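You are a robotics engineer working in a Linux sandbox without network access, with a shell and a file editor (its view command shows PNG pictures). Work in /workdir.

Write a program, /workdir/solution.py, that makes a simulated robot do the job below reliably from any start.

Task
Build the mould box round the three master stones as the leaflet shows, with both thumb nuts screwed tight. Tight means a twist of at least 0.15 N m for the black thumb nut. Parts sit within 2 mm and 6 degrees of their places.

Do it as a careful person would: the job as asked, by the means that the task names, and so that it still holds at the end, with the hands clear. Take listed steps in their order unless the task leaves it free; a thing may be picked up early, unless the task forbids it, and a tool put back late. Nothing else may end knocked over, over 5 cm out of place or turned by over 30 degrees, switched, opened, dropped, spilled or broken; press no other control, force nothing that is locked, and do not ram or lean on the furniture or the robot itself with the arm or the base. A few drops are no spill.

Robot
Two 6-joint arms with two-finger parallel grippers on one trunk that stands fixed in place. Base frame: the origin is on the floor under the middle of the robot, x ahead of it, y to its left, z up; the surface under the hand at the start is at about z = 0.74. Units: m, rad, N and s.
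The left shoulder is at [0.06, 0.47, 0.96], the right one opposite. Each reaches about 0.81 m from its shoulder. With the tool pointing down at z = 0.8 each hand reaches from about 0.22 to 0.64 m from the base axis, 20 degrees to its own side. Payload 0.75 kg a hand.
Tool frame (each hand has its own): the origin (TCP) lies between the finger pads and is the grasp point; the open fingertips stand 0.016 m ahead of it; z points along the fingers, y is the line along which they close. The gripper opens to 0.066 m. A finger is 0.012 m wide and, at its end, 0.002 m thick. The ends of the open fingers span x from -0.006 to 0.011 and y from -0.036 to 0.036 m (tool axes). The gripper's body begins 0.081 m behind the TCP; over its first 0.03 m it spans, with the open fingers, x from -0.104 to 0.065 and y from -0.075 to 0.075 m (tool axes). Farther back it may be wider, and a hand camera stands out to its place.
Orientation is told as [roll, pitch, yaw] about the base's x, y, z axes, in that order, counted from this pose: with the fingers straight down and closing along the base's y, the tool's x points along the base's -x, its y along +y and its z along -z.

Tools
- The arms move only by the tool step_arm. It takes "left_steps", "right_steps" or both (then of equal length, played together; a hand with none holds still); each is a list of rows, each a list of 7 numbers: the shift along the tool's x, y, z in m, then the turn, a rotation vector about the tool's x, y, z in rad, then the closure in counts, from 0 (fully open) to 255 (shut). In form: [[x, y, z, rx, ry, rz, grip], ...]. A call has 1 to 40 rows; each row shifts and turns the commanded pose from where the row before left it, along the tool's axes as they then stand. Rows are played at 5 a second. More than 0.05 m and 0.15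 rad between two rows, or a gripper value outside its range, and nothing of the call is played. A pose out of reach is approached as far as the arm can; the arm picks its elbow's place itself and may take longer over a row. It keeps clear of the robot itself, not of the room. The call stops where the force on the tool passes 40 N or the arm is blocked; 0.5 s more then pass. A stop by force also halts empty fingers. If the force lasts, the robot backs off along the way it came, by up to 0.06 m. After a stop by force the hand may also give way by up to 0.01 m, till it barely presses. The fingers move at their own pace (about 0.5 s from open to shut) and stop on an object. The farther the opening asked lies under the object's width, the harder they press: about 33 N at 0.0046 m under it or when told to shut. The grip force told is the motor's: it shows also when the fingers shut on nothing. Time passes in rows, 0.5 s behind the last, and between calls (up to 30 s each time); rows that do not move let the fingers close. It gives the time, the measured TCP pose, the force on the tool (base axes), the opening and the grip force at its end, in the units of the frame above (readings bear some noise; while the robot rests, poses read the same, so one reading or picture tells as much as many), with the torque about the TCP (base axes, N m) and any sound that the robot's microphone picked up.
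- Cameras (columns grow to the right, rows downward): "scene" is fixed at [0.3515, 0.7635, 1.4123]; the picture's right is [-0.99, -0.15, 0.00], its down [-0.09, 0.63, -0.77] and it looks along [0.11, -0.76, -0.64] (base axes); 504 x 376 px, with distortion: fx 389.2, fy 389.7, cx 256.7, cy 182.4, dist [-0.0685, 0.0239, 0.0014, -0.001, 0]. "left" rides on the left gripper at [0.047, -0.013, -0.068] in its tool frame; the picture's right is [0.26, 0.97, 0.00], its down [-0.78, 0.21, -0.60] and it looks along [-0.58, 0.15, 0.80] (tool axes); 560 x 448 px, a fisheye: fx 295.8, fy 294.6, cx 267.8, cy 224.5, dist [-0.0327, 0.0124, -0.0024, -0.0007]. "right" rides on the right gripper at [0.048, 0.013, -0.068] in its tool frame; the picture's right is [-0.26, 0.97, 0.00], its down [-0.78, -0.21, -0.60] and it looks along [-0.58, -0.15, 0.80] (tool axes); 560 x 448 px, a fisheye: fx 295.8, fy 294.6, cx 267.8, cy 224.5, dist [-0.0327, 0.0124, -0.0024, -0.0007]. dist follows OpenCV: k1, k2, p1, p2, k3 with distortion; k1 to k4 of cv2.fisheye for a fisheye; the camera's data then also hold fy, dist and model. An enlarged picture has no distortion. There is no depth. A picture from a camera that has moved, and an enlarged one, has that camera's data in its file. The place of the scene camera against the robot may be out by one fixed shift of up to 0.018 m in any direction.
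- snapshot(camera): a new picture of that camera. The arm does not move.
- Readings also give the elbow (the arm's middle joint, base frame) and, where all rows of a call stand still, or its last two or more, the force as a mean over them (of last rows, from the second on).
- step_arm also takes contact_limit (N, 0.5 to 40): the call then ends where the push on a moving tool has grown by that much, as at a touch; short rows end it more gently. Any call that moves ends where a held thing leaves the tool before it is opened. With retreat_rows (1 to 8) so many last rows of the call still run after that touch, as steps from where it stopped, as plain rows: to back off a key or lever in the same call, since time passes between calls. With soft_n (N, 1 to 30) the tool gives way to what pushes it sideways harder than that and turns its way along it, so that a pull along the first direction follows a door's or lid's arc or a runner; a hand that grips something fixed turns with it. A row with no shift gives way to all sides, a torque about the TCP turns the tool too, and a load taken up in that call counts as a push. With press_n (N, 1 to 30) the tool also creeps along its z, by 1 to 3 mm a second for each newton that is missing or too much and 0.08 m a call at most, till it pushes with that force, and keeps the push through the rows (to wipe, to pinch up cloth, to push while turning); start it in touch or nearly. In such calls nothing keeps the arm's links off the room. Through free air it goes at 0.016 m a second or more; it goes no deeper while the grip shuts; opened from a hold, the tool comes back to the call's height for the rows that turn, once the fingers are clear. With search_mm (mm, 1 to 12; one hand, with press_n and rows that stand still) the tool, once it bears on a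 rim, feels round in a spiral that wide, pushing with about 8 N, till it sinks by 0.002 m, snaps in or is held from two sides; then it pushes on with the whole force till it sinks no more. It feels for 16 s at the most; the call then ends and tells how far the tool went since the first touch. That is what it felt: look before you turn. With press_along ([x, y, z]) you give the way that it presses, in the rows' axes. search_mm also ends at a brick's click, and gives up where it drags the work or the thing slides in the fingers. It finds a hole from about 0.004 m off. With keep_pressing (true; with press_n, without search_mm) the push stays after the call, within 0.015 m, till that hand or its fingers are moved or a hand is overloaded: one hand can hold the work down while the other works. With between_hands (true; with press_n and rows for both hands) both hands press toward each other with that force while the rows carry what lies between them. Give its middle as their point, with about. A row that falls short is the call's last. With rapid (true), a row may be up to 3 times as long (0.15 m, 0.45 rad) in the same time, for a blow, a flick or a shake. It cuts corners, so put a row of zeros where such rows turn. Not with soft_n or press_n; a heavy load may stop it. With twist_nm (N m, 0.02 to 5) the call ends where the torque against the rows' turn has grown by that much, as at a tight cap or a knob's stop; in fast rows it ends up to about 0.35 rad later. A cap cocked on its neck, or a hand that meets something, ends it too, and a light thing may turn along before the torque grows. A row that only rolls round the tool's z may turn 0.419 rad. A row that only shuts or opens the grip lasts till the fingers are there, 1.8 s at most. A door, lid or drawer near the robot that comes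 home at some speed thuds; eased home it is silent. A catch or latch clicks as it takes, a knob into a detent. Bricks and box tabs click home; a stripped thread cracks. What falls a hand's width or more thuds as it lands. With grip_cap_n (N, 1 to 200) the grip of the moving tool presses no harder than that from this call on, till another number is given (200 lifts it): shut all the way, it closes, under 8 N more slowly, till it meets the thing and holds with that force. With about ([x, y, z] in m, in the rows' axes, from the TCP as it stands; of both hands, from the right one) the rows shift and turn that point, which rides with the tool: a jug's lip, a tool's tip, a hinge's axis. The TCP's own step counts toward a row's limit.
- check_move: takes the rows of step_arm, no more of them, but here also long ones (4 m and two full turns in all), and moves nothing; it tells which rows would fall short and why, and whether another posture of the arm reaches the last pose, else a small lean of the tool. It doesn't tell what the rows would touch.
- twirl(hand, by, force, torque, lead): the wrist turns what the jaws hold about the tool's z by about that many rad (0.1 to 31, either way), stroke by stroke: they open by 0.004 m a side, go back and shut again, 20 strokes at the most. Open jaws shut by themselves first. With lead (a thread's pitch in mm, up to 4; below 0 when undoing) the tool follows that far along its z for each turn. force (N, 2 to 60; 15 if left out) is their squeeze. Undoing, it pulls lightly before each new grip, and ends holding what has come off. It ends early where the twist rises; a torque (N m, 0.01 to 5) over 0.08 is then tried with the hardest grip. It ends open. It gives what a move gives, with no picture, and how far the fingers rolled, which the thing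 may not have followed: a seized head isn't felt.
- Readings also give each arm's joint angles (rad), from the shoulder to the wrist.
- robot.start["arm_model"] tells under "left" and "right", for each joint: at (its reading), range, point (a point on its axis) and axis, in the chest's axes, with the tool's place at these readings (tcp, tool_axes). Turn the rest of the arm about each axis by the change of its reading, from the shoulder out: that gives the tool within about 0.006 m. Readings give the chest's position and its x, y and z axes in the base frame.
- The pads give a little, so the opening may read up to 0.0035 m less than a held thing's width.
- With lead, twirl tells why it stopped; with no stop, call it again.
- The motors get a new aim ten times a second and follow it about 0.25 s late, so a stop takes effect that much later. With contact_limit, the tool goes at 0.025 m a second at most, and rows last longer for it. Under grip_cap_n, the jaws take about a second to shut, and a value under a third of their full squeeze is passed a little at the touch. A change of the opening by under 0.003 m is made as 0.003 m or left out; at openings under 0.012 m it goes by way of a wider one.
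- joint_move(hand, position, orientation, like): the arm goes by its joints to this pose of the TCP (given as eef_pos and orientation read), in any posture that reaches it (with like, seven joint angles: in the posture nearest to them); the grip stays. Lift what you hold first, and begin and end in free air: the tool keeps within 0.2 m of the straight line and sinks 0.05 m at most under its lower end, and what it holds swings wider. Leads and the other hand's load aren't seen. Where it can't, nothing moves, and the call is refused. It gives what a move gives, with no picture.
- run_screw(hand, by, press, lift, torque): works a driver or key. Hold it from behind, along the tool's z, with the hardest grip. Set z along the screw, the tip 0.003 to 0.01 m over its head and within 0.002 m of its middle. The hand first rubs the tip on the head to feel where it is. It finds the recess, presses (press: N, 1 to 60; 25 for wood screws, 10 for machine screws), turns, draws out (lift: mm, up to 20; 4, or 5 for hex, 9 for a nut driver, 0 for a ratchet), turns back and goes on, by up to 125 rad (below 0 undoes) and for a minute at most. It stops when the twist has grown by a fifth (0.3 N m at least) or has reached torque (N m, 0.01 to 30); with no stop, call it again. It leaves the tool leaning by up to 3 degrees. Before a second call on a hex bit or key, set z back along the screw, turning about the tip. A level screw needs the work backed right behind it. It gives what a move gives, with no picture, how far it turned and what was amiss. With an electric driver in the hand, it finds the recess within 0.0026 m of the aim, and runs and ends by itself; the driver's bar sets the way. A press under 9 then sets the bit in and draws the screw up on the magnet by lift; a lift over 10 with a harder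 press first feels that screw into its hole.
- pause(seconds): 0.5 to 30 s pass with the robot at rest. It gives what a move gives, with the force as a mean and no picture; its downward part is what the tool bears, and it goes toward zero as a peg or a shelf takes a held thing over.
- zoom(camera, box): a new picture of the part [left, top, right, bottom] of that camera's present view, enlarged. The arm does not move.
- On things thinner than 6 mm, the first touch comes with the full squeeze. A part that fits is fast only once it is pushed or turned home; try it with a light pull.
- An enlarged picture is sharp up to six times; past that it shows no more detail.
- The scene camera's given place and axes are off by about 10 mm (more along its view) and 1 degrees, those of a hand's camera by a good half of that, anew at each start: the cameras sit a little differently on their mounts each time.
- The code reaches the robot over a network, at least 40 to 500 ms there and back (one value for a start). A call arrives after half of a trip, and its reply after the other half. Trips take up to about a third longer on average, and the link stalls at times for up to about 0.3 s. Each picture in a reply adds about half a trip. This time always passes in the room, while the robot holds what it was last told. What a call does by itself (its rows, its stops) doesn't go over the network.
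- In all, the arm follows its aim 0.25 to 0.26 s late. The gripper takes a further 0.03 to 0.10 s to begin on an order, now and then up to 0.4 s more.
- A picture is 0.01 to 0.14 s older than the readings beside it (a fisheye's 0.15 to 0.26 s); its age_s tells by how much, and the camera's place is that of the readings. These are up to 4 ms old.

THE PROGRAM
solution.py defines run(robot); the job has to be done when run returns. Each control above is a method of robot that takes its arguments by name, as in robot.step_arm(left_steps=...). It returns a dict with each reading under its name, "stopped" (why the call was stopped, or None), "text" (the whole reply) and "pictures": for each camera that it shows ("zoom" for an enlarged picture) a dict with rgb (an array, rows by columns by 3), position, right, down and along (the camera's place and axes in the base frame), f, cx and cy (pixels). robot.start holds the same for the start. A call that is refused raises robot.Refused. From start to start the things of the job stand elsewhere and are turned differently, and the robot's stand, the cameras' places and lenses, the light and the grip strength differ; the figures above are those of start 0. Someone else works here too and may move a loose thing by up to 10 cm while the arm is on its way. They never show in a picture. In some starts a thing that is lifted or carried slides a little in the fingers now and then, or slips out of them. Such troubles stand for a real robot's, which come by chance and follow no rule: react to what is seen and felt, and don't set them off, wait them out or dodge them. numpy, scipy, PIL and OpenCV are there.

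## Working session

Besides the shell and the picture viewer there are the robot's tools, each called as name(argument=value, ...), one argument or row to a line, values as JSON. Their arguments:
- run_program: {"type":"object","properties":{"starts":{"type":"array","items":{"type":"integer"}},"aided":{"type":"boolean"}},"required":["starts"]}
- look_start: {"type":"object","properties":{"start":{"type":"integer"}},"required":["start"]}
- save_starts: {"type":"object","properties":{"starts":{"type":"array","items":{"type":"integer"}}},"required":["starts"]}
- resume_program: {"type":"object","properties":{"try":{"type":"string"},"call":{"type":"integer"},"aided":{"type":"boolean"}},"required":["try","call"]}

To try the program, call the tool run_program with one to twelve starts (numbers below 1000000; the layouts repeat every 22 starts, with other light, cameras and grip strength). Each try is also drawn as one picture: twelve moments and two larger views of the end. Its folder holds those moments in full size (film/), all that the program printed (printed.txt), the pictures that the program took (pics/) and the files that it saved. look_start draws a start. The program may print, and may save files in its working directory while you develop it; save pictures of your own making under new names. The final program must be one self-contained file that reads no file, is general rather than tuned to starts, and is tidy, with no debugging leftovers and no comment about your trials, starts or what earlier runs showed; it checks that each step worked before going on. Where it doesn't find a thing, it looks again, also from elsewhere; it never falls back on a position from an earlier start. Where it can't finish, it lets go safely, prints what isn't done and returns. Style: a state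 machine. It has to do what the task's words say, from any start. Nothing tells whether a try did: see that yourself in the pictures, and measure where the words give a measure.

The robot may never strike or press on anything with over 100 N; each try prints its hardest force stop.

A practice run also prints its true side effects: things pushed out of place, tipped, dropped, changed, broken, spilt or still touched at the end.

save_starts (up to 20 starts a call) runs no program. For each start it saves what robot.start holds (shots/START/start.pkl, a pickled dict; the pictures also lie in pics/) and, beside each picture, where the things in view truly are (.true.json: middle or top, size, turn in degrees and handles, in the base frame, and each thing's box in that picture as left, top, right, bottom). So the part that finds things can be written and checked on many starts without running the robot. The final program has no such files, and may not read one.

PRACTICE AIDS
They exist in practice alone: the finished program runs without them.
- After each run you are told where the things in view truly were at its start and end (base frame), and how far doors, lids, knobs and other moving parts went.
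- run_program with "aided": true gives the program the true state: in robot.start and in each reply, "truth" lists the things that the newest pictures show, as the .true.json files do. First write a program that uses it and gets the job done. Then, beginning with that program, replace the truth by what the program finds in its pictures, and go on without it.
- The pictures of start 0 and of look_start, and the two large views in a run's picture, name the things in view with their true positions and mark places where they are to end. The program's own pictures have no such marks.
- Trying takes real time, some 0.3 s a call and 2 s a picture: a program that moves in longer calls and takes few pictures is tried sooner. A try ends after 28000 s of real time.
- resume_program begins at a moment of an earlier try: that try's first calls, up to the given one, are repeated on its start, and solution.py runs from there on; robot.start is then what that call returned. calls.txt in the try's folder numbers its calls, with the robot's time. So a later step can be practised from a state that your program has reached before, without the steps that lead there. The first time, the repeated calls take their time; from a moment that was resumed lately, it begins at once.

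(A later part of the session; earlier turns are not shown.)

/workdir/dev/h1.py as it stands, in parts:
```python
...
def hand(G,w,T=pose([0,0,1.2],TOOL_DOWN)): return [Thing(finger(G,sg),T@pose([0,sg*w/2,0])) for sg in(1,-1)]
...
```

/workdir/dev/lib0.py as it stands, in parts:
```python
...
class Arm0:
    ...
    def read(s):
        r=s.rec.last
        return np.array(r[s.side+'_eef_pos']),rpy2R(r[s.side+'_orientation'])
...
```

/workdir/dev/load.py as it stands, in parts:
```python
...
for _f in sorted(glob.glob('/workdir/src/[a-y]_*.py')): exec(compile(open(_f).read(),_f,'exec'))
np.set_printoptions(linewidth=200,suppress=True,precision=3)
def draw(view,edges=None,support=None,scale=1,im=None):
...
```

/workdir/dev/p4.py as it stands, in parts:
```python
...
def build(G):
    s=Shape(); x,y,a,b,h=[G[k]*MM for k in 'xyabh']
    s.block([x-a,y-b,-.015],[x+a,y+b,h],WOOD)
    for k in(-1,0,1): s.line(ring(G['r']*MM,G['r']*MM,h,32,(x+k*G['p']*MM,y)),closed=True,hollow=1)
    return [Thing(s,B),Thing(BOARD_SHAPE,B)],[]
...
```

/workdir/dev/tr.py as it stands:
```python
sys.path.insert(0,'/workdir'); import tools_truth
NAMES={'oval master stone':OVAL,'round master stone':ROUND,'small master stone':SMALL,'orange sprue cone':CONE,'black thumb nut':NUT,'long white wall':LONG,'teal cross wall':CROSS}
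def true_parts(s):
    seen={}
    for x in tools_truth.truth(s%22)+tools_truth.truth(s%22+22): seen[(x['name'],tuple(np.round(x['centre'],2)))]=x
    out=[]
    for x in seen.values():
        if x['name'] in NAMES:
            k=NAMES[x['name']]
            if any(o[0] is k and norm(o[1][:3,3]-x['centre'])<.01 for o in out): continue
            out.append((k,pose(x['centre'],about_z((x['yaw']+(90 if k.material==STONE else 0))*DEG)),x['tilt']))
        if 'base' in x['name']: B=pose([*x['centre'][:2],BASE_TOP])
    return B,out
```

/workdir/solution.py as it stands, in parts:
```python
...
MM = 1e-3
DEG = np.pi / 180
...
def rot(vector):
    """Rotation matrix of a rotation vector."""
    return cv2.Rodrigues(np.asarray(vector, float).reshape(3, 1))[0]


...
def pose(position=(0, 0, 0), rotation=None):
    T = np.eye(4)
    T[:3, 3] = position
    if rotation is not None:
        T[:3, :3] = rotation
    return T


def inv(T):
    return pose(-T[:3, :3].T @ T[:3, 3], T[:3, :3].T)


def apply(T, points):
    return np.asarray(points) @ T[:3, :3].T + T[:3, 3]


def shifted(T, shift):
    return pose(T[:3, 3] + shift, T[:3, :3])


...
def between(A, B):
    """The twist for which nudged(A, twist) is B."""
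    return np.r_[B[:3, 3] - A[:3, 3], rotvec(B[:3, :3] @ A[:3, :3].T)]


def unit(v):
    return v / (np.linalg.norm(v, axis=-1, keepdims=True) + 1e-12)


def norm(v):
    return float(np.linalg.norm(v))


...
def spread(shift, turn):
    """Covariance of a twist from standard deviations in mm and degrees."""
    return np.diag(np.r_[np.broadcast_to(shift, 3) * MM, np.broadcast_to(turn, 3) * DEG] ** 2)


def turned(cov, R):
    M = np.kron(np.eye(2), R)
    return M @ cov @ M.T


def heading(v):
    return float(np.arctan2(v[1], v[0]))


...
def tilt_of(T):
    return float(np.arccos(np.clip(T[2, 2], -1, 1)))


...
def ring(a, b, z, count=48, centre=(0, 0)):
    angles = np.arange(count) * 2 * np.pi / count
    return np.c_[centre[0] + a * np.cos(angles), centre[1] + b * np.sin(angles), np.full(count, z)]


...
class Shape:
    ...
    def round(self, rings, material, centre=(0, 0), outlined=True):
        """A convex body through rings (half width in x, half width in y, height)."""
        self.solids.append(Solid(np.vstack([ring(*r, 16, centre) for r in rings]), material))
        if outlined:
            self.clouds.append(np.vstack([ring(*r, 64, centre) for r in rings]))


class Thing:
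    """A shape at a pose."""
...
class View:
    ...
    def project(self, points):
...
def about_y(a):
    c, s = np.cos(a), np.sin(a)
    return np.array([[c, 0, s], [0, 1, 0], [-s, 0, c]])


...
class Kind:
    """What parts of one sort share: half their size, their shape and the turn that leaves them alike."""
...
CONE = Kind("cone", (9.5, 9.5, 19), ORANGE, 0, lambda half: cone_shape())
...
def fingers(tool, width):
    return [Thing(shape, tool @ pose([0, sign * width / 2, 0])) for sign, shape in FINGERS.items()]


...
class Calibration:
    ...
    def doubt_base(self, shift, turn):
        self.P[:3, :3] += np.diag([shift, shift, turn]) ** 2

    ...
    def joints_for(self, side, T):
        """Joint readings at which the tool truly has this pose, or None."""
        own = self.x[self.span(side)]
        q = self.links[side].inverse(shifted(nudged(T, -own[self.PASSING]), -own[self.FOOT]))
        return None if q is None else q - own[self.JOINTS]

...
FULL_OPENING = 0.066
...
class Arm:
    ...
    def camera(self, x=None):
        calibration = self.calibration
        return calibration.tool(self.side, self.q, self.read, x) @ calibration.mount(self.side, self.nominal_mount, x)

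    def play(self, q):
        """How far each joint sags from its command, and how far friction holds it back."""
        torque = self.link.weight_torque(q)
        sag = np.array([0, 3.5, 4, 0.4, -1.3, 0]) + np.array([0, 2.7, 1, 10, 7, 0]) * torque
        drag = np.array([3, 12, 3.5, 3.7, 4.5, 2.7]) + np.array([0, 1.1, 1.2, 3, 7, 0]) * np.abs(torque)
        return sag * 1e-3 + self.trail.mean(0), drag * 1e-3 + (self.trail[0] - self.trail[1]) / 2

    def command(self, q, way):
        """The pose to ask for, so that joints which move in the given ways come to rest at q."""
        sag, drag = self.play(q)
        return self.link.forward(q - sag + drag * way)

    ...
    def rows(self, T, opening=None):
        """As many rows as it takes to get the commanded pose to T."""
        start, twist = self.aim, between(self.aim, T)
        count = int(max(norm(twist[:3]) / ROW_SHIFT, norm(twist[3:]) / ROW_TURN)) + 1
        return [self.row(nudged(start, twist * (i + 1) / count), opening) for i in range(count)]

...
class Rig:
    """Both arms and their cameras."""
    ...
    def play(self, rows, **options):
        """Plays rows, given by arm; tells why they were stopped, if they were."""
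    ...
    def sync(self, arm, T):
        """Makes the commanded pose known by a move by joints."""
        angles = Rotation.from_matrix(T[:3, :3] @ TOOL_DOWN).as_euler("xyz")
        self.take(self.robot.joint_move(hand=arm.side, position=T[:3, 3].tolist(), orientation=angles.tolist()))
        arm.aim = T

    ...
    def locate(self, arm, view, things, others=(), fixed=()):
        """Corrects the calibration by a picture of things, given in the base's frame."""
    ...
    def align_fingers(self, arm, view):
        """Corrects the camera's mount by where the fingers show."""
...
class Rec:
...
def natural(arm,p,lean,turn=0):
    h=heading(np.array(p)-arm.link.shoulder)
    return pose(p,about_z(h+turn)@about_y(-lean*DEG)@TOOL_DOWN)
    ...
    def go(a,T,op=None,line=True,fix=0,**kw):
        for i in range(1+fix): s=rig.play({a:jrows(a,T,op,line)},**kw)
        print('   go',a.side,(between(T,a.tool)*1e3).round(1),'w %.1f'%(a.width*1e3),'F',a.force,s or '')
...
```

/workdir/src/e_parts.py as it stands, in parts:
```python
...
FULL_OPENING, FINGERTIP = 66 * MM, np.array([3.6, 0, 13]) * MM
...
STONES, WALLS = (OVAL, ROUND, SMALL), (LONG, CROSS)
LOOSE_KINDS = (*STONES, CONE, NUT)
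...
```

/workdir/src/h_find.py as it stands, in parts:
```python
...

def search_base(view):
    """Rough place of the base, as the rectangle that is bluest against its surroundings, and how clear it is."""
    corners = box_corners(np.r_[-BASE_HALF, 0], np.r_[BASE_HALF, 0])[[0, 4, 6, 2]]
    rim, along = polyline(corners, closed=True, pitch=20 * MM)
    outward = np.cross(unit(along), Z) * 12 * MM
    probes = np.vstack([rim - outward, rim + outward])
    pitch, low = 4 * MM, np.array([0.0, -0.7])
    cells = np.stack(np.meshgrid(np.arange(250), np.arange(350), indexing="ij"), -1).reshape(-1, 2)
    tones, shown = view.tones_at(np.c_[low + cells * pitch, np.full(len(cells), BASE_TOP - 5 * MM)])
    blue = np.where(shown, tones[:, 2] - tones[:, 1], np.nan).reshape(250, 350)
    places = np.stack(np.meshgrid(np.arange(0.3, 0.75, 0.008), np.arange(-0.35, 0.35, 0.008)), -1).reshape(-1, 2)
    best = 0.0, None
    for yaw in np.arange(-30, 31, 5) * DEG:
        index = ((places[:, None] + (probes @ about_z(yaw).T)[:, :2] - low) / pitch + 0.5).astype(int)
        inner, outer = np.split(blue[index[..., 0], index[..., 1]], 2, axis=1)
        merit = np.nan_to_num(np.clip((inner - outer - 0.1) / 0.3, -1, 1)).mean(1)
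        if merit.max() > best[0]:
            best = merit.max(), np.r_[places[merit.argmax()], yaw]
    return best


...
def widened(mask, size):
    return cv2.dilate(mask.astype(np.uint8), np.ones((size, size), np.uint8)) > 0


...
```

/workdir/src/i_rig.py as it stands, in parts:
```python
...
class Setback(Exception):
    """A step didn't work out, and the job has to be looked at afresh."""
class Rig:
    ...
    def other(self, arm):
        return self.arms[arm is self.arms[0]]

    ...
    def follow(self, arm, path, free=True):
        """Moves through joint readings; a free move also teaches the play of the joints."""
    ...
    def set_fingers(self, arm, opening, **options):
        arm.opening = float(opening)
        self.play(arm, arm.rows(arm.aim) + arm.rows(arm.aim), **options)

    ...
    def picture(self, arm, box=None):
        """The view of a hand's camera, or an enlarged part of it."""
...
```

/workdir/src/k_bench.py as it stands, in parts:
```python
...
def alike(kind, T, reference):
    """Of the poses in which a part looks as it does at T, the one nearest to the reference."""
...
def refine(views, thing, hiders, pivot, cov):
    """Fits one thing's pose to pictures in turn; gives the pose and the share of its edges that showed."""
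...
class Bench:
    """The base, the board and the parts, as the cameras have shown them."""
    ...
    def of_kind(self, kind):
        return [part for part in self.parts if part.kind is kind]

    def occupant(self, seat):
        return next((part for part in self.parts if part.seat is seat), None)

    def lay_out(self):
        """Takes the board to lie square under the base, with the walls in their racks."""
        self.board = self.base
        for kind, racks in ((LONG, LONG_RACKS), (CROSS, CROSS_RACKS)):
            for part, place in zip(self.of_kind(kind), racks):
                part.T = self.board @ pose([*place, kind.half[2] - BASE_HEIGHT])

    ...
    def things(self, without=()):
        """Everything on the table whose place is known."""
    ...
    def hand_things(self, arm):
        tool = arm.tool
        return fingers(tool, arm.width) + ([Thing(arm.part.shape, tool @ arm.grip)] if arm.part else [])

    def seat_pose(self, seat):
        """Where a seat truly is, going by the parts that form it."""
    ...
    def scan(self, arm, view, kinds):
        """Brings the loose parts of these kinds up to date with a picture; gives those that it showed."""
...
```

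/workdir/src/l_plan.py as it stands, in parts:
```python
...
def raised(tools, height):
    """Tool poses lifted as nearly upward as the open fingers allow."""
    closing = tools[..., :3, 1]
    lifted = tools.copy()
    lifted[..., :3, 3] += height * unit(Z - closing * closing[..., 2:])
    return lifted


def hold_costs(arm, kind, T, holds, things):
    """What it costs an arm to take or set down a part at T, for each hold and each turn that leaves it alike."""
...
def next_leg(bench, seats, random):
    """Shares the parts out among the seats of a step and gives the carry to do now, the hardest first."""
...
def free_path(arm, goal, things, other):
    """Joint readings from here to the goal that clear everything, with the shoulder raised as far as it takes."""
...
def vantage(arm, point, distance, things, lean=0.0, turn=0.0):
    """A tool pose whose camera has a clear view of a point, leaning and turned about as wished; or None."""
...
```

View /workdir/start0/pics/000_scene.png

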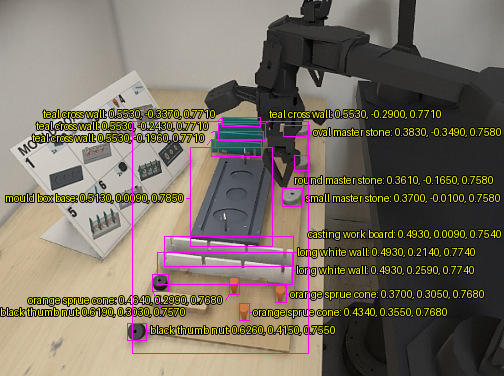

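```bash
cd /workdir; ls runs; ls runs/014*; cat runs/014*/printed.txt | tail -90; cat dev/pl0.py; ls pics
```

```text
002_start0
003_start0
005_start9
006_start0
007_start0
008_start4
009_start4
010_start1
010_start4
010_start7
011_start4
012_start1
012_start4
013_start4
014_start4
calls.txt
film
film.png
log.pkl
pics
printed.txt
solution.py
fingers 0.77 [-0.   1.4  2.2  0.2 -0.2 -0.3]
base 0.5995559 [0.452 0.002 0.   ]
left 575 0.70 [10.6 12.2  0.2 -2.9  2.3 -0.5] [ 0.4641  0.0182 -0.0176]
fingers 0.76 [ 2.2  4.8 -0.7  0.2 -0.1 -0.1]
right 550 0.66 [  3.2 -14.6  -1.5   1.7   1.1  -0.7] [ 0.4628  0.01   -0.0112]
fingers 0.65 [-0.   0.1  0.   0.  -0.1 -0.1]
left 680 0.66 [ 0.2  0.2  0.1 -0.  -0.1 -0. ] [ 0.4627  0.0098 -0.0081]
fingers 0.74 [-0.2  0.3  0.   0.  -0.  -0.1]
right 784 0.62 [-0.8  2.5  0.5  0.   0.3 -0.1] [0.4654 0.0105 0.0027]
left 537 0.65 [-0.1 -0.6  0.1 -0.1  0.  -0.1] [0.4657 0.0104 0.0015]
right 572 0.62 [ 0.2  1.2  0.2 -0.2  0.1 -0.1] [0.4656 0.0108 0.0011]
left 794 0.67 [-0.2  0.3 -0.  -0.1  0.2 -0.1] [0.4658 0.0104 0.0007]
right 785 0.55 [-0.2  0.2 -0.4  0.2  0.   0. ] [0.4662 0.0108 0.0016]
stone
   go right [ 0.2 -0.1  1.1  4.7 -0.5  0.2] w 65.9 F [-0.6  1.8 -2.5] 
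   go right [-0.6 -0.5 -0.2  0.5 -0.8  0.2] w 65.9 F [ 2.4  1.6 -0.3] 
   go right [-0.5  0.1 -0.4  0.3 -1.1  3.6] w 65.9 F [-6.1 -6.  -0.4] 
   grip 53.2 23.4
   go right [-1.   0.3 -0.1  2.4  2.5  0.2] w 53.2 F [-1.7 -0.4 -3.1] 
   go right [ 0.  -1.2 -0.8 -3.6 -2.9 -1.9] w 53.2 F [12.2 13.5  1.5] 
   go right [ 0.4 -1.2 -3.8 -2.5  1.6  1.9] w 53.2 F [14.3 16.4 -2.2] 
   go right [ 1.2  1.5  5.7  4.1 -1.7 -0.2] w 53.2 F [-13.2 -14.2   1.4] 
   grip 65.9 0.1
   go right [ 0.7  0.5 -0.8 -0.6  2.2 -2.4] w 65.9 F [14.4 16.5 -1. ] 
   go right [-0.6 -1.2  2.1 -2.8  3.  -0.5] w 65.9 F [-14.  -14.6  -5.8] 
   go right [ 0.3 -0.7  0.2 -1.2 -0.9  2.8] w 65.9 F [8.2 3.3 4.2] 
cone
   go left [ 1.1 -0.9  0.8  1.8 -0.3  0. ] w 44.9 F [ 1.6  1.8 -0.9] 
   go left [ 2.3  0.5  3.5  0.4 -8.   7.1] w 44.9 F [-2.   2.   0.4] 
   go left [ 3.2 -2.5  1.4 -5.9 -3.1  0.4] w 44.9 F [ 3.1 -2.5 -1.5] 
   grip 17.5 22.6
   go left [-0.9  1.3 -1.  -0.2  4.6  3.8] w 17.5 F [-4.9  1.3 -5.6] 
   go left [ 0.2  0.5  2.2  0.1  0.2 -1. ] w 17.5 F [-9.7 10.4 -4.3] 
   go left [ 0.1 -0.5  2.1 -4.9 -0.7 -3.5] w 17.6 F [-7.7  6.9 -2.1] 
   go left [  2.3  -3.4  15.3 -21.6 -16.6  -4.8] w 17.6 F [-6.   6.   3.7] 
   grip 39.6 0.1
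   go left [ 0.9  0.5 -2.8  1.4  1.8  2. ] w 39.6 F [ 14.2 -15.9   0.1] 
   go left [ 0.7  0.   0.6 -3.1 -1.6 -0.2] w 39.6 F [ 15.8 -15.1   4.3] 
wall
   go left [ 0.8  0.6 -0.6  2.5 -0.1  0.4] w 29.5 F [ 2.  -0.2 -3.7] 
   go left [-0.3  0.1  2.  -1.  -0.3 -2. ] w 29.5 F [ 1.6 -1.8 -1.7] 
   go left [ 1.8  0.4  1.4 -3.5 -5.3  5. ] w 29.5 F [-2.9  2.8 -0.9] 
   grip 5.5 22.6
   go left [-0.3 -0.8 -4.   0.6  7.1 -2.2] w 5.5 F [ 1.7 -2.7 -3.5] 
   go left [-0.2 -0.8  3.3 -0.8  2.1 -0.1] w 5.5 F [-9.1  8.6 -3.6] 
   go left [-0.7  0.7 -1.4  1.3  3.3 -4.2] w 5.5 F [-7.2  7.5 -3.6] 
   go left [-1.  -1.6  6.2 -4.3 -1.4 -1. ] w 5.5 F [-11.3  12.8   0. ] 
   grip 20.4 0.1
   go left [ 0.6  0.2 -3.1  4.5  2.2  2.2] w 20.4 F [ 0.1 -0.6 -3.2] 
   go left [ 1.3 -0.6 -0.4  2.5  1.7  0.2] w 20.4 F [-1.1  0.3 -3. ] 
nut
   go left [ 2.9 -2.  -0.9  2.7 -1.3  1. ] w 55.4 F [ 9.6 -2.2 -1.1] 
   go left [ 1.8 -1.5  1.3 -2.  -1.9  1.4] w 55.4 F [-1.  -0.1 -1.5] 
   go left [ 1.4 -0.2  0.2  1.7 -5.2 -0.6] w 55.4 F [-5.8  0.  -0.7] 
   grip 28.8 23.0
   go left [-0.7  0.5 -0.2 -2.3  1.3  0.9] w 28.8 F [ 2.1 -2.4 -2.8] 
   go left [ 1.1  0.9  3.2 -0.5 -0.8  2.3] w 28.8 F [-14.1  10.9  -5.2] 
   go left [ 0.2  0.3 -0.3  1.9  3.2 -1.5] w 28.8 F [-6.4  4.3 -3.6] 
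   go left [ 1.4 -0.4  1.6 -0.9  0.3 -2.3] w 28.8 F [ 8.  -7.  -0.2] 
t: 230.9
left_eef_pos: [0.4646, 0.1385, 0.8116]
left_orientation: [0.042, -0.004, 2.569]
left_force: [-3.4, 3.1, 3.2]
left_mean force: [-4.04, 3.91, 3.39]
left_ft_torque: [-0.02, -0.06, 0.02]
left_width: 0.0659
left_finger_force: 0.1
left_joint angles: [0.67, 0.761, 0.0, 1.239, 0.045, 1.141, -3.063]
left_elbow: [0.2562, 0.3151, 1.1358]
right_eef_pos: [0.2955, -0.3994, 0.998]
right_orientation: [0.031, -0.007, 0.248]
right_force: [0.2, 0.0, -0.5]
right_mean force: [0.3, 0.02, -0.05]
right_ft_torque: [0.01, 0.01, 0.0]
right_width: 0.0659
right_finger_force: 0.1
right_joint angles: [0.267, -0.356, 0.0, 2.143, 0.031, 1.347, 0.01]
right_elbow: [0.013, -0.4831, 1.2621]
chest position: [0.0, 0.0001, 0.9601]
chest axes: [[1.0, 0.0, 0.0], [0.0, 1.0, 0.0], [0.0, 0.0, 1.0]]
fingers rolled: 3.019
strokes: 5
exec(open('/workdir/dev/load.py').read()); exec(open('/workdir/dev/tr.py').read())
st=pickle.load(open('/workdir/shots/0/start.pkl','rb'))
K={s:Linkage(st,s) for s in SIDES}
def seat(kind,x,y,z,yaw=0): return kind,pose([x,y,z],about_z(yaw))
SE=[seat(k,0,RECESSES[n][2],.004) for k,n in((OVAL,'oval'),(ROUND,'round'),(SMALL,'small'))]+[seat(CONE,0,r[2],.021) for r in RECESSES.values()]+[seat(LONG,x,0,.02,np.pi/2) for x in(GROOVE_X,-GROOVE_X)]+[seat(CROSS,0,y,.0225) for y in NOTCHES[::-1]]+[seat(NUT,0,y,.053) for y in(STUD_Y,-STUD_Y)]
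def costs(side,kind,T,things,lift=.03):
    tools=(T@kind.turns)[None]@kind.holds[:,None]
    c=np.zeros(tools.shape[:2])
    for h,w in((0,1),(lift,.2)): c+=w*K[side].strain(K[side].inverse(shifted(tools,Z*h)))
    ok=np.isfinite(c); hb=hand_balls(kind.opening)
    g=np.min([gaps(carry(shifted(tools[ok],Z*h),hb),things) for h in(0,.012,.03)],0)
    g[:,:3]+=.003; g[:,33:36]+=.003
    own=gaps(carry(shifted(kind.holds,Z),BODY_BALLS),[Thing(kind.shape,pose(Z))]).min(1)
    c[ok]+=2*ramp(g.min(1),.008,.002)
    return c+(kind.hold_costs+ramp(own,.008,.003))[:,None]
for bx,by in((.463,.009),(.463,-.091),(.513,.009),(.513,-.091),(.563,.009),(.563,-.041),(.563,-.141)):
    B=pose([bx,by,BASE_TOP]); th=[Thing(BASE_SHAPE,B),Thing(BOARD_SHAPE,B)]+[Thing(t.shape,B@t.T) for t in ROOM]
    print('base',bx,by); out={s:'' for s in SIDES}; t0=time.time()
    racks=[seat(LONG,x,y,.01) for x,y in LONG_RACKS]+[seat(CROSS,x,y,.0075) for x,y in CROSS_RACKS]
    for i,(kind,L) in enumerate(SE+racks):
        if i>=len(SE): th=th[:4]+[Thing(k.shape,B@l) for k,l in racks if l is not L]
        for s in SIDES:
            c=costs(s,kind,B@L,th).min(1); j=c.argmin()
            h=kind.holds[j]; lean=np.degrees(np.arctan2(h[0,2],-h[2,2])); off=apply(h,FINGERTIP)[0]*1e3
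            out[s]+=' %s%s'%('|' if i in(3,6,8,12,14,16) else '','%3.0f/%-4.0f'%(lean,off) if np.isfinite(c[j]) and kind in WALLS else '%3.0f'%lean if np.isfinite(c[j]) else '  -     ' if kind in WALLS else '  -')
        th=th+[Thing(kind.shape,B@L)]
    for s in SIDES: print(' ',s[0],out[s])
print(time.time()-t0)
m1.png
```

```bash
cd /workdir; ls runs/014*/pics | head -12; head -12 runs/014*/calls.txt | cut -c1-200; tail -5 runs/014*/calls.txt | cut -c1-300; df -h /workdir /tmp; du -sh runs; cat tools_truth.py; tail -5 runs/014*/printed.txt; python -c "
import pickle
l,e=pickle.load(open('/workdir/runs/014_start4/log.pkl','rb'))
print(l[-3][2]['text'][-900:]); print(l[-3][2].keys())"
```

```text
000_left.json
000_left.png
000_right.json
000_right.png
000_scene.json
000_scene.png
004_left.json
004_left.png
006_right.json
006_right.png
008_left.json
008_left.png
1 0.9 s joint_move
2 2.0 s joint_move
3 4.7 s step_arm
4 5.0 s snapshot
5 5.9 s snapshot
6 9.4 s step_arm
7 9.8 s snapshot
8 10.4 s snapshot
9 15.7 s step_arm
10 16.0 s snapshot
11 16.6 s snapshot
12 24.5 s step_arm
98 167.5 s snapshot
99 168.0 s zoom
100 230.9 s twirl
101 231.2 s snapshot
102 231.7 s zoom
Filesystem      Size  Used Avail Use% Mounted on
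/dev/vda        252G  2.4G   79G   3% /
/dev/vda        252G  2.4G   79G   3% /
398M	runs
import json,glob
def truth(s):
    out={}
    for f in glob.glob(f'/workdir/shots/{s}/pics/*.true.json'):
        for t in json.load(open(f))['things']:
            out[(t['name'],tuple(t['centre']))]=t
    return sorted(out.values(),key=lambda t:(t['name'],t['centre'][1]))
right_elbow: [0.013, -0.4831, 1.2621]
chest position: [0.0, 0.0001, 0.9601]
chest axes: [[1.0, 0.0, 0.0], [0.0, 1.0, 0.0], [0.0, 0.0, 1.0]]
fingers rolled: 3.019
strokes: 5
t: 230.9
left_eef_pos: [0.4646, 0.1385, 0.8116]
left_orientation: [0.042, -0.004, 2.569]
left_force: [-3.4, 3.1, 3.2]
left_mean force: [-4.04, 3.91, 3.39]
left_ft_torque: [-0.02, -0.06, 0.02]
left_width: 0.0659
left_finger_force: 0.1
left_joint angles: [0.67, 0.761, 0.0, 1.239, 0.045, 1.141, -3.063]
left_elbow: [0.2562, 0.3151, 1.1358]
right_eef_pos: [0.2955, -0.3994, 0.998]
right_orientation: [0.031, -0.007, 0.248]
right_force: [0.2, 0.0, -0.5]
right_mean force: [0.3, 0.02, -0.05]
right_ft_torque: [0.01, 0.01, 0.0]
right_width: 0.0659
right_finger_force: 0.1
right_joint angles: [0.267, -0.356, 0.0, 2.143, 0.031, 1.347, 0.01]
right_elbow: [0.013, -0.4831, 1.2621]
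chest position: [0.0, 0.0001, 0.9601]
chest axes: [[1.0, 0.0, 0.0], [0.0, 1.0, 0.0], [0.0, 0.0, 1.0]]
fingers rolled: 3.019
strokes: 5
dict_keys(['stopped', 'text', 't', 'left_eef_pos', 'left_orientation', 'left_force', 'left_mean force', 'left_ft_torque', 'left_width', 'left_finger_force', 'left_joint angles', 'left_elbow', 'right_eef_pos', 'right_orientation', 'right_force', 'right_mean force', 'right_ft_torque', 'right_width', 'right_finger_force', 'right_joint angles', 'right_elbow', 'chest position', 'chest axes', 'fingers rolled', 'strokes', 'pictures'])
```

```bash
cd /workdir; cat > src/m_skills.py <<'EOF'

# ---------------------------------------------------------------- the moves that the job is made of

HAND_BOX = (120, 40, 420, 340)


def squared(grip):
    """A part's pose in the tool's frame, once the pads have centred it and turned it to face them."""
    axis = np.cross(grip[:3, 1], Y)
    turn = pose(FINGERTIP, rot(unit(axis) * np.arcsin(min(norm(axis), 1)))) @ pose(-FINGERTIP)
    grip = turn @ grip
    return shifted(grip, -grip[1, 3] * Y)


def misfit(kind, T, goal):
    """How far the foot of a part at T is to the side of where it belongs, and the least and most that it is above."""
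    a, b, h = kind.half
    foot = np.array([[0, 0, -h]]) if kind is CONE else ring(a, b, -h, 8)
    off = apply(T, foot) - apply(alike(kind, goal, T), foot)
    return float(np.hypot(*off[:, :2].T).max()), float(off[:, 2].min()), float(off[:, 2].max())


class Hands:
    """Travelling, looking, taking hold and letting go."""

    def __init__(self, rig, bench):
        self.rig, self.bench = rig, bench

    def travel(self, arm, tool):
        """Takes the tool to a pose through free air."""
        if not arm.synced:
            self.rig.sync(arm)
        goal = arm.joints_for(tool)
        path = None if np.isnan(goal).any() else free_path(arm, goal, self.bench.things(), self.rig.other(arm))
        if path is None:
            raise Setback(f"the {arm.side} arm finds no free way")
        arm.parked = False
        self.rig.follow(arm, path)

    def park(self, arm):
        if not arm.parked:
            self.travel(arm, natural(arm, [0.28, 0.42 * arm.sign, 1.0]))
            arm.parked = True

    def visit(self, arm, tool):
        """Gets the other arm out of the way and travels."""
        self.park(self.rig.other(arm))
        self.travel(arm, tool)

    def look(self, arm, point, distance, lean=0.0, turn=0.0):
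        """A picture of a point with the fingers open, or None if the arm can't get a view of it."""
        tool = vantage(arm, point, distance, self.bench.things(), lean * DEG, turn * DEG)
        if tool is None:
            return None
        arm.opening = FULL_OPENING
        self.visit(arm, tool)
        view = self.rig.picture(arm)
        if arm.finger_fits < 2:
            self.rig.align_fingers(arm, view)
        return view

    def close_up(self, arm, view, T, kind):
        """An enlarged picture round a part that shows in a view."""
        pixels = view.project(apply(T, kind.shape.corners))
        half = np.clip(0.7 * np.ptp(pixels, axis=0).max() + 15, 70, 150)
        middle = np.clip((pixels.min(0) + pixels.max(0)) / 2, half, np.array([view.width, view.height]) - half)
        return self.rig.picture(arm, np.r_[middle - half, middle + half])

    def sight(self, arm, part, view, cov):
        """Measures where a part lies that is not held; tells whether it showed."""
        views = [view] if part.kind in WALLS else [view, self.close_up(arm, view, part.T, part.kind)]
        hiders = self.bench.things([part]) + self.bench.hand_things(arm)
        T, score = refine(views, part, hiders, part.T[:3, 3], turned(cov, part.T[:3, :3]))
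        log("sight", part.kind.name, between(part.T, T) * UNITS, score)  #D
        if score > 0.3:
            part.T = T
        return score > 0.3

    def check_hold(self, arm):
        """Makes sure that the fingers still stand as far apart as the part is wide."""
        part = arm.part
        if not -5 * MM < arm.width - part.kind.width < 4 * MM:
            part.T = arm.part = None
            raise Setback(f"the {part.kind.name} is not in the fingers")

    def gauge(self, arm):
        """Measures where the base is and how the part sits in the fingers."""
        self.check_hold(arm)
        views = [self.rig.picture(arm), self.rig.picture(arm, HAND_BOX)]
        located = self.bench.locate(arm, views[0])
        views[1].cam = arm.camera() @ inv(views[0].told) @ views[1].told
        tool, hiders = arm.tool, self.bench.things() + fingers(arm.tool, arm.width)
        cov = turned(spread((3, 0.6, 3), (1.2, 6, 1.2)), tool[:3, :3])
        T, score = refine(views, Thing(arm.part.shape, tool @ squared(arm.grip)), hiders, apply(tool, FINGERTIP), cov)
        log("gauge", between(arm.grip, inv(tool) @ T) * UNITS, score)  #D
        if score > 0.25:
            arm.grip = inv(tool) @ T
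        return located, views

    def settle(self, arm, goal, within):
        """Brings the held part to a pose, in as many short moves as the joints' friction makes necessary."""
        for _ in range(4):
            self.rig.line(arm, goal @ inv(arm.grip))
            aside, low, high = misfit(arm.part.kind, arm.tool @ arm.grip, goal)
            log("settle", np.array([aside, low, high]) * 1e3)  #D
            if aside < within and low > -1.2 * MM and high < 2.5 * MM:
                break

    def let_go(self, arm, opening):
        """Takes the push off, opens the fingers and lifts them clear."""
        self.rig.play(arm, arm.rows(arm.command(arm.q, 0)))
        self.rig.set_fingers(arm, opening)
        part, arm.part = arm.part, None
        if part:
            part.T = arm.tool @ arm.grip
        self.rig.line(arm, raised(arm.tool, 0.045))
EOF
cat > src/n_job.py <<'EOF'

# ---------------------------------------------------------------- the job

# Where the hands look first: a point in the base's frame on the hand's own side, distance, lean and turn.
SURVEY = (((0, 0.05), 0.24, 20, -20), ((-0.12, 0.08), 0.24, 0, 40), ((-0.08, 0.31), 0.24, 0, -20), ((0.07, 0.37), 0.24, 20, 20))
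SWEEP = [(x, y) for y in (0.0, 0.14, 0.28, 0.42, 0.54) for x in (-0.14, 0.0, 0.13)]


class Job:
    """The state machine: each state does one thing, checks it and returns the state that follows."""

    def __init__(self, robot):
        self.rig = Rig(robot)
        self.bench = Bench(self.rig)
        self.hands = Hands(self.rig, self.bench)
        self.random = np.random.default_rng(0)
        self.leg, self.setbacks, self.sweeps = None, 0, 0

    def run(self, state):
        while state:
            checkpoint(self, state)  #D
            try:
                state = state()
            except (Setback, self.rig.robot.Refused) as setback:
                log("SETBACK", setback)  #D
                self.setbacks += 1
                state = self.recover if self.setbacks < 6 else None

    def find_base(self):
        """Looks for the base from above with each hand."""
        rig, bench = self.rig, self.bench
        for y, arm in product((0.12, 0.0, 0.2), rig.arms):
            self.hands.visit(arm, natural(arm, [0.36, y * arm.sign, 1.0], 0, 30 * DEG * arm.sign))
            view = rig.picture(arm)
            rig.align_fingers(arm, view)
            view.blind |= dark_areas(view)
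            clearness, place = search_base(view)
            log("base", clearness, place)  #D
            if clearness > 0.25:
                rig.calibration.x[:3] = place
                bench.lay_out()
                if bench.locate(arm, view, whole_kit=True):
                    return self.survey
        raise Setback("the base is not to be seen")

    def survey(self):
        """Looks the bench over with each hand, which also tells how the arms' readings are off."""
        bench = self.bench
        for arm in self.rig.arms:
            for (x, y), distance, lean, turn in (((0, 0.03), 0.33, 0, 0), *SURVEY):
                view = self.hands.look(arm, apply(bench.base, [x, y * arm.sign, 0]), distance, lean, turn * arm.sign)
                if view and bench.locate(arm, view, whole_kit=True) and distance < 0.3:
                    bench.scan(arm, view, LOOSE_KINDS)
        return self.choose

    def choose(self):
        """Picks the next carry of the first step that isn't done."""
        bench = self.bench
        seats = next((step for step in bench.steps if not all(map(bench.occupant, step))), None)
        if seats is None:
            return self.tighten
        self.leg = next_leg(bench, seats, self.random)
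        if self.leg:
            return self.approach
        if any(part.T is None for seat in seats for part in bench.of_kind(seat.kind)):
            return self.search
        log("NO WAY")  #D
        return None

    def search(self):
        """Sweeps the table for parts that are missing."""
        bench = self.bench
        missing = sum(part.T is None for part in bench.parts)
        self.sweeps += 1
        for arm, (x, y) in product(self.rig.arms, SWEEP):
            view = self.hands.look(arm, apply(bench.board, [x, y * arm.sign, 0]), 0.22,
                                   self.random.uniform(0, 25), self.random.uniform(-50, 50))
            if view:
                bench.locate(arm, view)
                bench.scan(arm, view, LOOSE_KINDS)
                if sum(part.T is None for part in bench.parts) < missing:
                    return self.choose
        raise Setback("a part is missing")

    def approach(self):
        """Goes over the part and makes sure that it lies as the carry was planned."""
        leg, bench = self.leg, self.bench
        arm, part, kind = leg.arm, leg.part, leg.part.kind
        log("leg", arm.side, kind.name, leg.start, "to", leg.station.seat and leg.station.seat.name, leg.hold)  #D
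        arm.opening = kind.opening
        self.hands.visit(arm, raised(leg.start @ leg.hold, 0.045))
        view = self.rig.picture(arm)
        bench.locate(arm, view)
        if kind in LOOSE_KINDS and not part.seat:
            bench.scan(arm, view, [each for each in LOOSE_KINDS if each.material == kind.material])
        if part.T is not None and not self.hands.sight(arm, part, view, spread(2, (2, 2, 3))):
            part.T = part.seat = None
        if part.T is None:
            return self.choose
        planned, leg.start = leg.start, alike(kind, part.T, leg.start)
        change = between(planned, leg.start)
        return self.choose if norm(change[:3]) > 10 * MM or norm(change[3:]) > 12 * DEG else self.grasp

    def grasp(self):
        """Takes the part and lifts it."""
        leg, rig = self.leg, self.rig
        arm, part = leg.arm, leg.part
        tool = leg.start @ leg.hold
        rig.line(arm, raised(tool, 0.03), tool)
        if norm(between(arm.tool, tool)[:3]) > 1.5 * MM:
            rig.line(arm, tool)
        log("grasp", between(tool, arm.tool) * UNITS)  #D
        rig.set_fingers(arm, 0)
        log("width", arm.width * 1e3)  #D
        arm.part, arm.grip = part, squared(inv(arm.tool) @ leg.start)
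        part.T = part.seat = None
        part.tries += 1
        self.hands.check_hold(arm)
        rig.line(arm, raised(arm.tool, 0.05))
        self.hands.gauge(arm)
        return self.carry

    def carry(self):
        """Brings the part over its place, turned so that the arm does best with the hold that it has."""
        leg, bench = self.leg, self.bench
        arm, kind, station = leg.arm, leg.part.kind, leg.station
        place = bench.seat_pose(station.seat) if station.seat else station.T
        cost = hold_costs(arm, kind, place, inv(arm.grip)[None], bench.things())[0]
        if not np.isfinite(cost.min()):
            cost = hold_costs(arm, kind, place, leg.hold[None], bench.things())[0]
        leg.goal = place @ kind.turns[cost.argmin()]
        height = (station.seat.rims[0] if station.seat else 0) + 0.018
        self.hands.visit(arm, shifted(leg.goal, height * Z) @ inv(arm.grip))
        return self.insert if station.seat else self.lay_down

    def lay_down(self):
        """Leaves the part on the board for another hold."""
        arm, part = self.leg.arm, self.leg.part
        self.hands.gauge(arm)
        self.rig.line(arm, shifted(self.leg.goal, -1.5 * MM * Z) @ inv(arm.grip), free=False)
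        self.hands.let_go(arm, part.kind.opening)
        part.sureness = 0.0
        return self.choose

    def insert(self):
        """Lines the part up over the next rim of its seat and pushes it down, until it sits."""
        leg, bench, rig = self.leg, self.bench, self.rig
        arm, kind, seat = leg.arm, leg.part.kind, leg.station.seat
        for attempt in range(10):
            rig.calibration.doubt_base(0.4 * MM, 0.15 * DEG)
            self.hands.gauge(arm)
            goal = alike(kind, bench.seat_pose(seat), leg.goal)
            aside, low, high = misfit(kind, arm.tool @ arm.grip, goal)
            log("INSERT", attempt, np.array([aside, low, high]) * 1e3, between(goal, arm.tool @ arm.grip) * UNITS)  #D
            if high < 1.5 * MM and aside < 2 * MM:
                return self.release
            hover = max((rim for rim in seat.rims if rim < high + 2 * MM), default=high) + 2.5 * MM
            self.hands.settle(arm, shifted(goal, hover * Z), 0.5 * MM)
            if low > hover + 8 * MM:
                continue
            self.push(arm, goal, seat, attempt)
        raise Setback(f"the {kind.name} doesn't go in")

    def push(self, arm, goal, seat, attempt):
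        kind = seat.kind
        for rim in seat.rims:
            if misfit(kind, arm.tool @ arm.grip, goal)[2] < rim - 2 * MM:
                continue
            level = shifted(goal, (rim - 5 * MM) * Z) @ inv(arm.grip)
            self.rig.line(arm, level, free=False, pace=4 * MM)
            log("push", np.array(misfit(kind, arm.tool @ arm.grip, goal)) * 1e3)  #D
            if misfit(kind, arm.tool @ arm.grip, goal)[2] > rim - 2 * MM:
                angles = np.arange(1, 13) * np.pi / 3
                self.rig.line(arm, *[shifted(level, 1.2 * MM * np.array([np.cos(a), np.sin(a), 0])) for a in angles], level, free=False)
                log("wiggle", np.array(misfit(kind, arm.tool @ arm.grip, goal)) * 1e3)  #D
            if misfit(kind, arm.tool @ arm.grip, goal)[2] > rim - 2 * MM:
                return
        self.rig.line(arm, shifted(goal, -3 * MM * Z) @ inv(arm.grip), free=False, pace=4 * MM)
        log("home", np.array(misfit(kind, arm.tool @ arm.grip, goal)) * 1e3)  #D

    def release(self):
        """Lets the part go and looks whether it sits."""
        leg, bench = self.leg, self.bench
        arm, part, seat = leg.arm, leg.part, leg.station.seat
        self.hands.let_go(arm, part.kind.opening)
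        self.rig.calibration.doubt_base(0.4 * MM, 0.15 * DEG)
        view = self.rig.picture(arm)
        part.T = alike(part.kind, bench.seat_pose(seat), part.T)
        bench.locate(arm, view)
        part.T = alike(part.kind, bench.seat_pose(seat), part.T)
        if not self.hands.sight(arm, part, view, spread(1.5, (3, 3, 1))):
            part.T = None
            return self.choose
        aside, low, high = misfit(part.kind, part.T, bench.seat_pose(seat))
        log("VERIFY", seat.name, np.array([aside, low, high]) * 1e3, tilt_of(part.T) / DEG)  #D
        if aside < 2.5 * MM and high < 2.5 * MM:
            part.seat, part.local, part.tries = seat, inv(bench.base) @ part.T, 0
        return self.choose

    def tighten(self):
        for arm in self.rig.arms:
            self.hands.park(arm)
        return None

    def recover(self):
        for arm in self.rig.arms:
            if not arm.parked:
                if arm.part:
                    return None
                self.hands.let_go(arm, max(arm.width, 0.03))
        return self.choose if self.bench.board is not None else self.find_base


def run(robot):
    job = Job(robot)
    job.run(job.find_base)
EOF
python - <<'EOF'
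import re
p='/workdir/src/h_find.py'; s=open(p).read()
s=s.replace('''def search_base(view):''','''def dark_areas(view):
    """Where the robot's own dark fingers and links may show."""
    brightness = cv2.GaussianBlur(view.rgb.mean(2), (0, 0), 1)
    dark = (brightness < np.percentile(brightness, 80) * 0.36).astype(np.uint8)
    return widened(cv2.morphologyEx(dark, cv2.MORPH_OPEN, np.ones((13, 13))), 15)


def search_base(view):''')
open(p,'w').write(s)
EOF
cat > dev/hooks.py <<'EOF'

# ---- development hooks
import os, pickle, time, io, traceback
UNITS = np.array([1e3]*3+[180/np.pi]*3)
class Dev:
    call=0; t=0.0; n=0; out=None; on=True; t0=time.time(); truth=None
def _fmt(a):
    if isinstance(a,Fit): return 'fit(n%d s%.2f %s%s)'%(a.count,a.score,_fmt(a.twist*UNITS),'' if getattr(a,'taken',True) else ' REJECTED')
    if isinstance(a,np.ndarray) and a.shape==(4,4):
        return '<%.1f %.1f %.1f tilt%.0f/%.0f yaw%.0f>'%(*(a[:3,3]*1e3),tilt_of(a)/DEG,heading(a[:3,2])/DEG,heading(a[:3,0])/DEG)
    if isinstance(a,np.ndarray): return '['+' '.join('%.1f'%v if np.ndim(v)==0 else _fmt(v) for v in a)+']'
    if isinstance(a,(float,np.floating)): return '%.2f'%a
    return str(a)
def log(*a):
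    line='%d|%.0f %s'%(Dev.call,Dev.t,' '.join(map(_fmt,a)))
    if Dev.out: Dev.out.write(line+'\n'); Dev.out.flush()
    else: print(line)
def keep(view,fit):
    if not Dev.on: return
    im=np.clip(view.rgb,0,255).astype(np.uint8).copy()
    if fit.edges is not None and fit.count:
        for p,s in zip(fit.edges.pixels,fit.support):
            cv2.circle(im,tuple(int(round(16*v)) for v in p),12,(0,255,0) if s>0.4 else (255,255,0) if s>0.15 else (255,0,0),-1,cv2.LINE_AA,4)
    Dev.n+=1
    cv2.imwrite('ov/%04d_%03d.jpg'%(Dev.call,Dev.n%1000),im[...,::-1],[cv2.IMWRITE_JPEG_QUALITY,88])
def _shared():
    return {k:v for k,v in globals().items() if isinstance(v,(Kind,Shape)) or isinstance(v,type) and v.__module__==Kind.__module__} | {v.name+'.shape':v.shape for v in globals().values() if isinstance(v,Kind)}
class _P(pickle.Pickler):
    def persistent_id(s,o): return 'robot' if isinstance(o,Counter) else s.names.get(id(o))
class _U(pickle.Unpickler):
    def persistent_load(s,k): return s.robot if k=='robot' else s.objs[k]
def checkpoint(job,state):
    log('==',state.__name__,'real %.0f'%(time.time()-Dev.t0))
    if not Dev.on: return
    with open('ck/%04d_%s.pkl'%(Dev.call,state.__name__),'wb') as f:
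        p=_P(f); p.names={id(v):k for k,v in _shared().items()}; p.dump((job,state.__name__))
def restore(path,robot):
    u=_U(open(path,'rb')); u.robot=robot; u.objs=_shared(); return u.load()
class Counter:
    def __init__(s,robot): s.robot=robot; s.start=robot.start; s.Refused=robot.Refused; s.f=open('replies.pkl','wb')
    def __getattr__(s,name):
        def call(**kw):
            Dev.call+=1
            r=getattr(s.robot,name)(**kw); Dev.t=r.get('t',Dev.t)
            pickle.dump((Dev.call,name,kw,{**r,'pictures':{k:{a:b for a,b in v.items() if a!='rgb'} for k,v in r.get('pictures',{}).items()}}),s.f); s.f.flush()
            return r
        return call
def run(robot):
    for d in('ov','ck'): os.makedirs(d,exist_ok=True)
    Dev.out=open('log.txt','w'); robot=Counter(robot)
    if RESUME:
        Dev.call=int(os.path.basename(RESUME)[:4]); job,state=restore(RESUME,robot)
    else: job,state=Job(robot),'find_base'
    try:
        if 'experiment' in globals(): experiment(job,state)
        else: job.run(getattr(job,state))
    except Exception: log(traceback.format_exc()); print(traceback.format_exc()[-900:])
    print('calls',Dev.call,'t',Dev.t,'real %.0f'%(time.time()-Dev.t0),'seated',sum(p.seat is not None for p in job.bench.parts),'setbacks',job.setbacks)
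EOF
cat > dev/build.py <<'EOF'
import sys,glob,re
# usage: build.py [--final] [--resume RUN CALL] [extra files]  -> solution.py
a=sys.argv[1:]
parts=sorted(glob.glob('/workdir/src/[a-z]_*.py'))
txt=''.join(open(f).read().rstrip('\n')+'\n\n' for f in parts)
if '--final' in a:
    txt=''.join(l for l in txt.splitlines(True) if not l.rstrip().endswith('#D'))
    txt=re.sub(r'\n{4,}','\n\n\n',txt)
else:
    res=None
    if a[:1]==['--resume']:
        res=sorted(glob.glob('/workdir/runs/%s*/ck/%04d_*%s*'%(a[1],int(a[2].split('_')[0]),a[2].partition('_')[2])))[0]; a=a[3:]; print(res)
    txt+='RESUME=%r\n'%res+open('/workdir/dev/hooks.py').read()
    for f in a: txt+='\n'+open(f).read()
open('/workdir/solution.py','w').write(txt.rstrip('\n')+'\n')
compile(txt,'solution.py','exec')
EOF
python - <<'EOF'
p='/workdir/dev/load.py'; s=open(p).read()
s=s.replace("np.set_printoptions","exec(compile(open('/workdir/dev/hooks.py').read(),'/workdir/dev/hooks.py','exec')); Dev.on=False\nnp.set_printoptions",1)
open(p,'w').write(s)
EOF
cat > dev/fake.py <<'EOF'
# offline dry run: perfect arms, pictures faked away; checks the planner and the flow
exec(open('/workdir/dev/load.py').read()); exec(open('/workdir/dev/tr.py').read())
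def plan_only(s,verbose=True):
    st=pickle.load(open('/workdir/shots/%d/start.pkl'%s,'rb'))
    class R: start=st; Refused=RuntimeError
    job=Job(R); b=job.bench; B,parts=true_parts(s)
    job.rig.calibration.x[:3]=[B[0,3],B[1,3],0]; b.lay_out()
    for k,T,tilt in parts:
        if k in WALLS: continue
        p=next((p for p in b.of_kind(k) if p.T is None),None)
        if p is None: continue
        if k is CONE and tilt>45: T=T@pose(rotation=about_y(79*DEG))
        p.T=T
    out=[]
    for seats in b.steps:
        for it in range(8):
            if all(map(b.occupant,seats)): break
            t0=time.time(); leg=next_leg(b,seats,job.random)
            if not leg:
                out.append('!!NOWAY(%s)'%','.join(x.name for x in seats if not b.occupant(x)))
                for x in seats:
                    if not b.occupant(x):
                        p=next(p for p in b.of_kind(x.kind) if p.seat is None); p.seat=x; p.local=x.local
                break
            p=leg.part; p.seat=leg.station.seat; p.T=leg.station.T
            if p.seat: p.local=p.seat.local
            h=leg.hold
            out.append('%s:%s%s%.0f'%(leg.arm.side[0],p.kind.name[:3],'>' if p.seat else '_',np.degrees(np.arctan2(h[0,2],-h[2,2])))+('/%.0f'%(apply(h,FINGERTIP)[0]*1e3) if p.kind in WALLS else ''))
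    print(s,B[:2,3],' '.join(out))
log=lambda *a:None
for s in eval(sys.argv[1]):
    t0=time.time(); plan_only(s); print('   %.1fs'%(time.time()-t0))
EOF
python dev/fake.py "range(0,20)"
```

```text
0 [0.513 0.009] r:ova_30 r:sma>30 l:ova>38 r:rou>30 l:con>45 l:con>30 l:con>10 l:lon>45/-60 l:lon>20/0 r:cro>20/-24 l:cro>45/0 r:cro>20/-24 l:cro>45/-12 r:cro>30/-12 r:cro>10/-24 l:thu_10 l:thu>10 r:thu>10
   8.2s
1 [0.463 0.009] r:ova_0 l:ova>38 r:sma>-25 r:rou>20 l:con>38 l:con>20 l:con>10 l:lon>38/-20 l:lon>10/0 r:cro>10/-24 r:cro>38/-12 l:cro>38/-12 r:cro>20/-24 r:cro>10/-24 l:thu>45 l:thu>0
   5.1s
2 [ 0.463 -0.091] r:ova>-35 r:sma>-25 r:rou>0 l:con>38 r:con>38 l:con>20 l:lon>50/-60 l:lon>38/0 r:cro>38/-12 r:cro>10/-24 r:cro>10/-24 r:cro>10/-24 r:thu>20 l:thu>10
   6.5s
3 [0.513 0.009] r:ova_10 l:ova>38 r:sma>-25 r:rou>30 l:con>45 l:con>30 l:con>10 l:lon>45/-60 l:lon>20/0 r:cro>20/-24 l:cro>45/0 r:cro>20/-24 l:cro>45/-12 r:cro>30/-12 r:cro>10/-24 r:thu>38 l:thu>10
   6.6s
4 [0.463 0.009] r:sma>38 r:rou>20 !!NOWAY(oval stone) l:con>38 l:con>20 l:con>10 l:lon>38/-20 l:lon>10/0 r:cro>10/-24 r:cro>38/-12 l:cro>38/-12 r:cro>20/-24 r:cro>10/-24 l:thu>45 l:thu>0
   6.9s
5 [0.513 0.009] l:ova>38 r:rou>30 !!NOWAY(small stone) l:con>30 r:con>38 l:con>10 l:lon>45/-60 l:lon>20/0 r:cro>20/-24 l:cro>45/0 r:cro>30/-12 l:cro>45/-12 r:cro>20/-24 r:cro>10/-24 l:thu_10 l:thu>20 r:thu>10
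   8.8s
6 [ 0.563 -0.041] r:sma>-25 r:rou>30 !!NOWAY(oval stone) l:con>55 r:con>38 l:con>30 l:lon>38/-20 r:lon>50/-85 l:lon>38/-20 r:cro>45/-12 l:cro>45/-12 r:cro>45/-12 r:cro>20/-24 r:cro>10/-24 l:thu>30 r:thu>20
   5.7s
7 [0.463 0.009] r:ova_0 l:ova>38 r:sma>-25 r:rou>20 l:con>38 l:con>20 l:con>10 l:lon>38/-20 l:lon>10/0 r:cro>10/-24 r:cro>38/-12 l:cro>38/-12 r:cro>20/-24 r:cro>10/-24 l:thu>10 r:thu>20
   4.5s
8 [ 0.513 -0.091] r:sma>-25 r:ova>38 r:rou>10 l:con>30 l:con>50 r:con>30 l:con>30 l:lon>38/-20 r:lon>38/0 l:lon>38/-20 r:cro>45/-12 r:cro>20/-24 r:cro>10/-24 r:cro>10/-24 r:thu>20 l:thu>20
   4.6s
9 [ 0.513 -0.041] r:ova_0 r:sma>-25 l:ova>38 r:rou>20 l:con>45 l:con>20 r:con>10 l:lon>50/-72 l:lon>30/-20 r:cro>30/-12 l:cro>38/-12 r:cro>38/-12 r:cro>10/-24 r:cro>10/-24 l:thu>10 !!NOWAY(right thumb nut)
   6.7s
10 [ 0.463 -0.091] r:ova>-35 r:rou>0 !!NOWAY(small stone) l:con>20 l:con>38 r:con>20 l:con>30 l:lon>50/-60 l:lon>38/0 r:cro>38/-12 r:cro>10/-24 r:cro>10/-24 r:cro>10/-24 l:thu_0 l:thu>10 r:thu>10
   9.7s
11 [0.463 0.009] r:ova_0 l:ova>38 r:sma>-25 r:rou>20 l:con>38 l:con>20 l:con>10 l:lon>38/-20 l:lon>10/0 r:cro>20/-24 r:cro>38/-12 l:cro>38/-12 r:cro>10/-24 r:cro>10/-24 l:thu>45 l:thu>10
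   4.8s
12 [ 0.463 -0.091] r:ova>38 r:sma>-25 r:rou>0 l:con>30 r:con>10 r:con>10 l:lon>50/-60 l:lon>38/0 r:cro>38/-12 r:cro>10/-24 r:cro>10/-24 r:cro>10/-24 l:thu_0 l:thu>10 r:thu>10
   7.0s
13 [ 0.463 -0.091] r:ova>38 r:sma>-25 r:rou>0 l:con>45 r:con>55 l:con>20 l:lon>50/-60 l:lon>38/0 r:cro>38/-12 r:cro>10/-24 r:cro>10/-24 r:cro>10/-24 l:thu_0 l:thu>10 r:thu>10
   6.9s
14 [ 0.463 -0.091] r:sma>-25 r:rou>0 !!NOWAY(oval stone) l:con>38 l:con>20 r:con>20 l:lon>50/-60 l:lon>38/0 r:cro>38/-12 r:cro>10/-24 r:cro>10/-24 r:cro>10/-24 l:thu_0 l:thu>10 r:thu>10
   8.3s
15 [0.463 0.009] r:ova_0 l:ova>38 r:sma>-25 r:rou>20 l:con>20 l:con>10 !!NOWAY(cone of the small stone) l:lon>38/-20 l:lon>10/0 r:cro>10/-24 r:cro>38/-12 l:cro>38/-12 r:cro>20/-24 r:cro>10/-24 l:thu>45 l:thu>0
   4.6s
16 [ 0.563 -0.141] r:ova>45 r:sma>-25 r:rou>20 l:con>50 r:con>30 l:con>50 r:con>20 r:lon>50/-85 l:lon>55/-72 r:cro>30/-24 r:cro>20/-24 r:cro>10/-24 r:cro>10/-24 l:thu>38 r:thu>10
   3.7s
17 [0.563 0.009] r:ova_20 l:ova>38 l:sma_20 l:rou>38 r:sma>38 l:con>50 l:con>45 l:con>30 l:lon>30/-20 !!NOWAY(far long wall) r:cro>38/-12 r:cro>20/-24 !!NOWAY(cross wall 1,cross wall 2) l:thu_10 l:thu>20 r:thu>20
   4.9s
18 [ 0.563 -0.141] r:sma>-25 r:ova>38 r:rou>20 l:con>50 r:con>55 r:con>30 l:con>55 r:lon>50/-85 l:lon>55/-72 r:cro>30/-24 r:cro>20/-24 r:cro>10/-24 r:cro>10/-24 l:thu_10 l:thu>38 r:thu>20
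   4.8s
19 [0.513 0.009] r:ova_0 l:ova>38 r:sma>-25 r:rou>30 l:con>30 l:con>10 !!NOWAY(cone of the small stone) l:lon>45/-60 l:lon>20/0 r:cro>20/-24 l:cro>45/0 r:cro>20/-24 l:cro>45/-12 r:cro>30/-12 r:cro>10/-24 l:thu_10 l:thu>10 r:thu>10
   7.3s
```

```bash
cd /workdir; python dev/build.py
```

```text
(no output)
```

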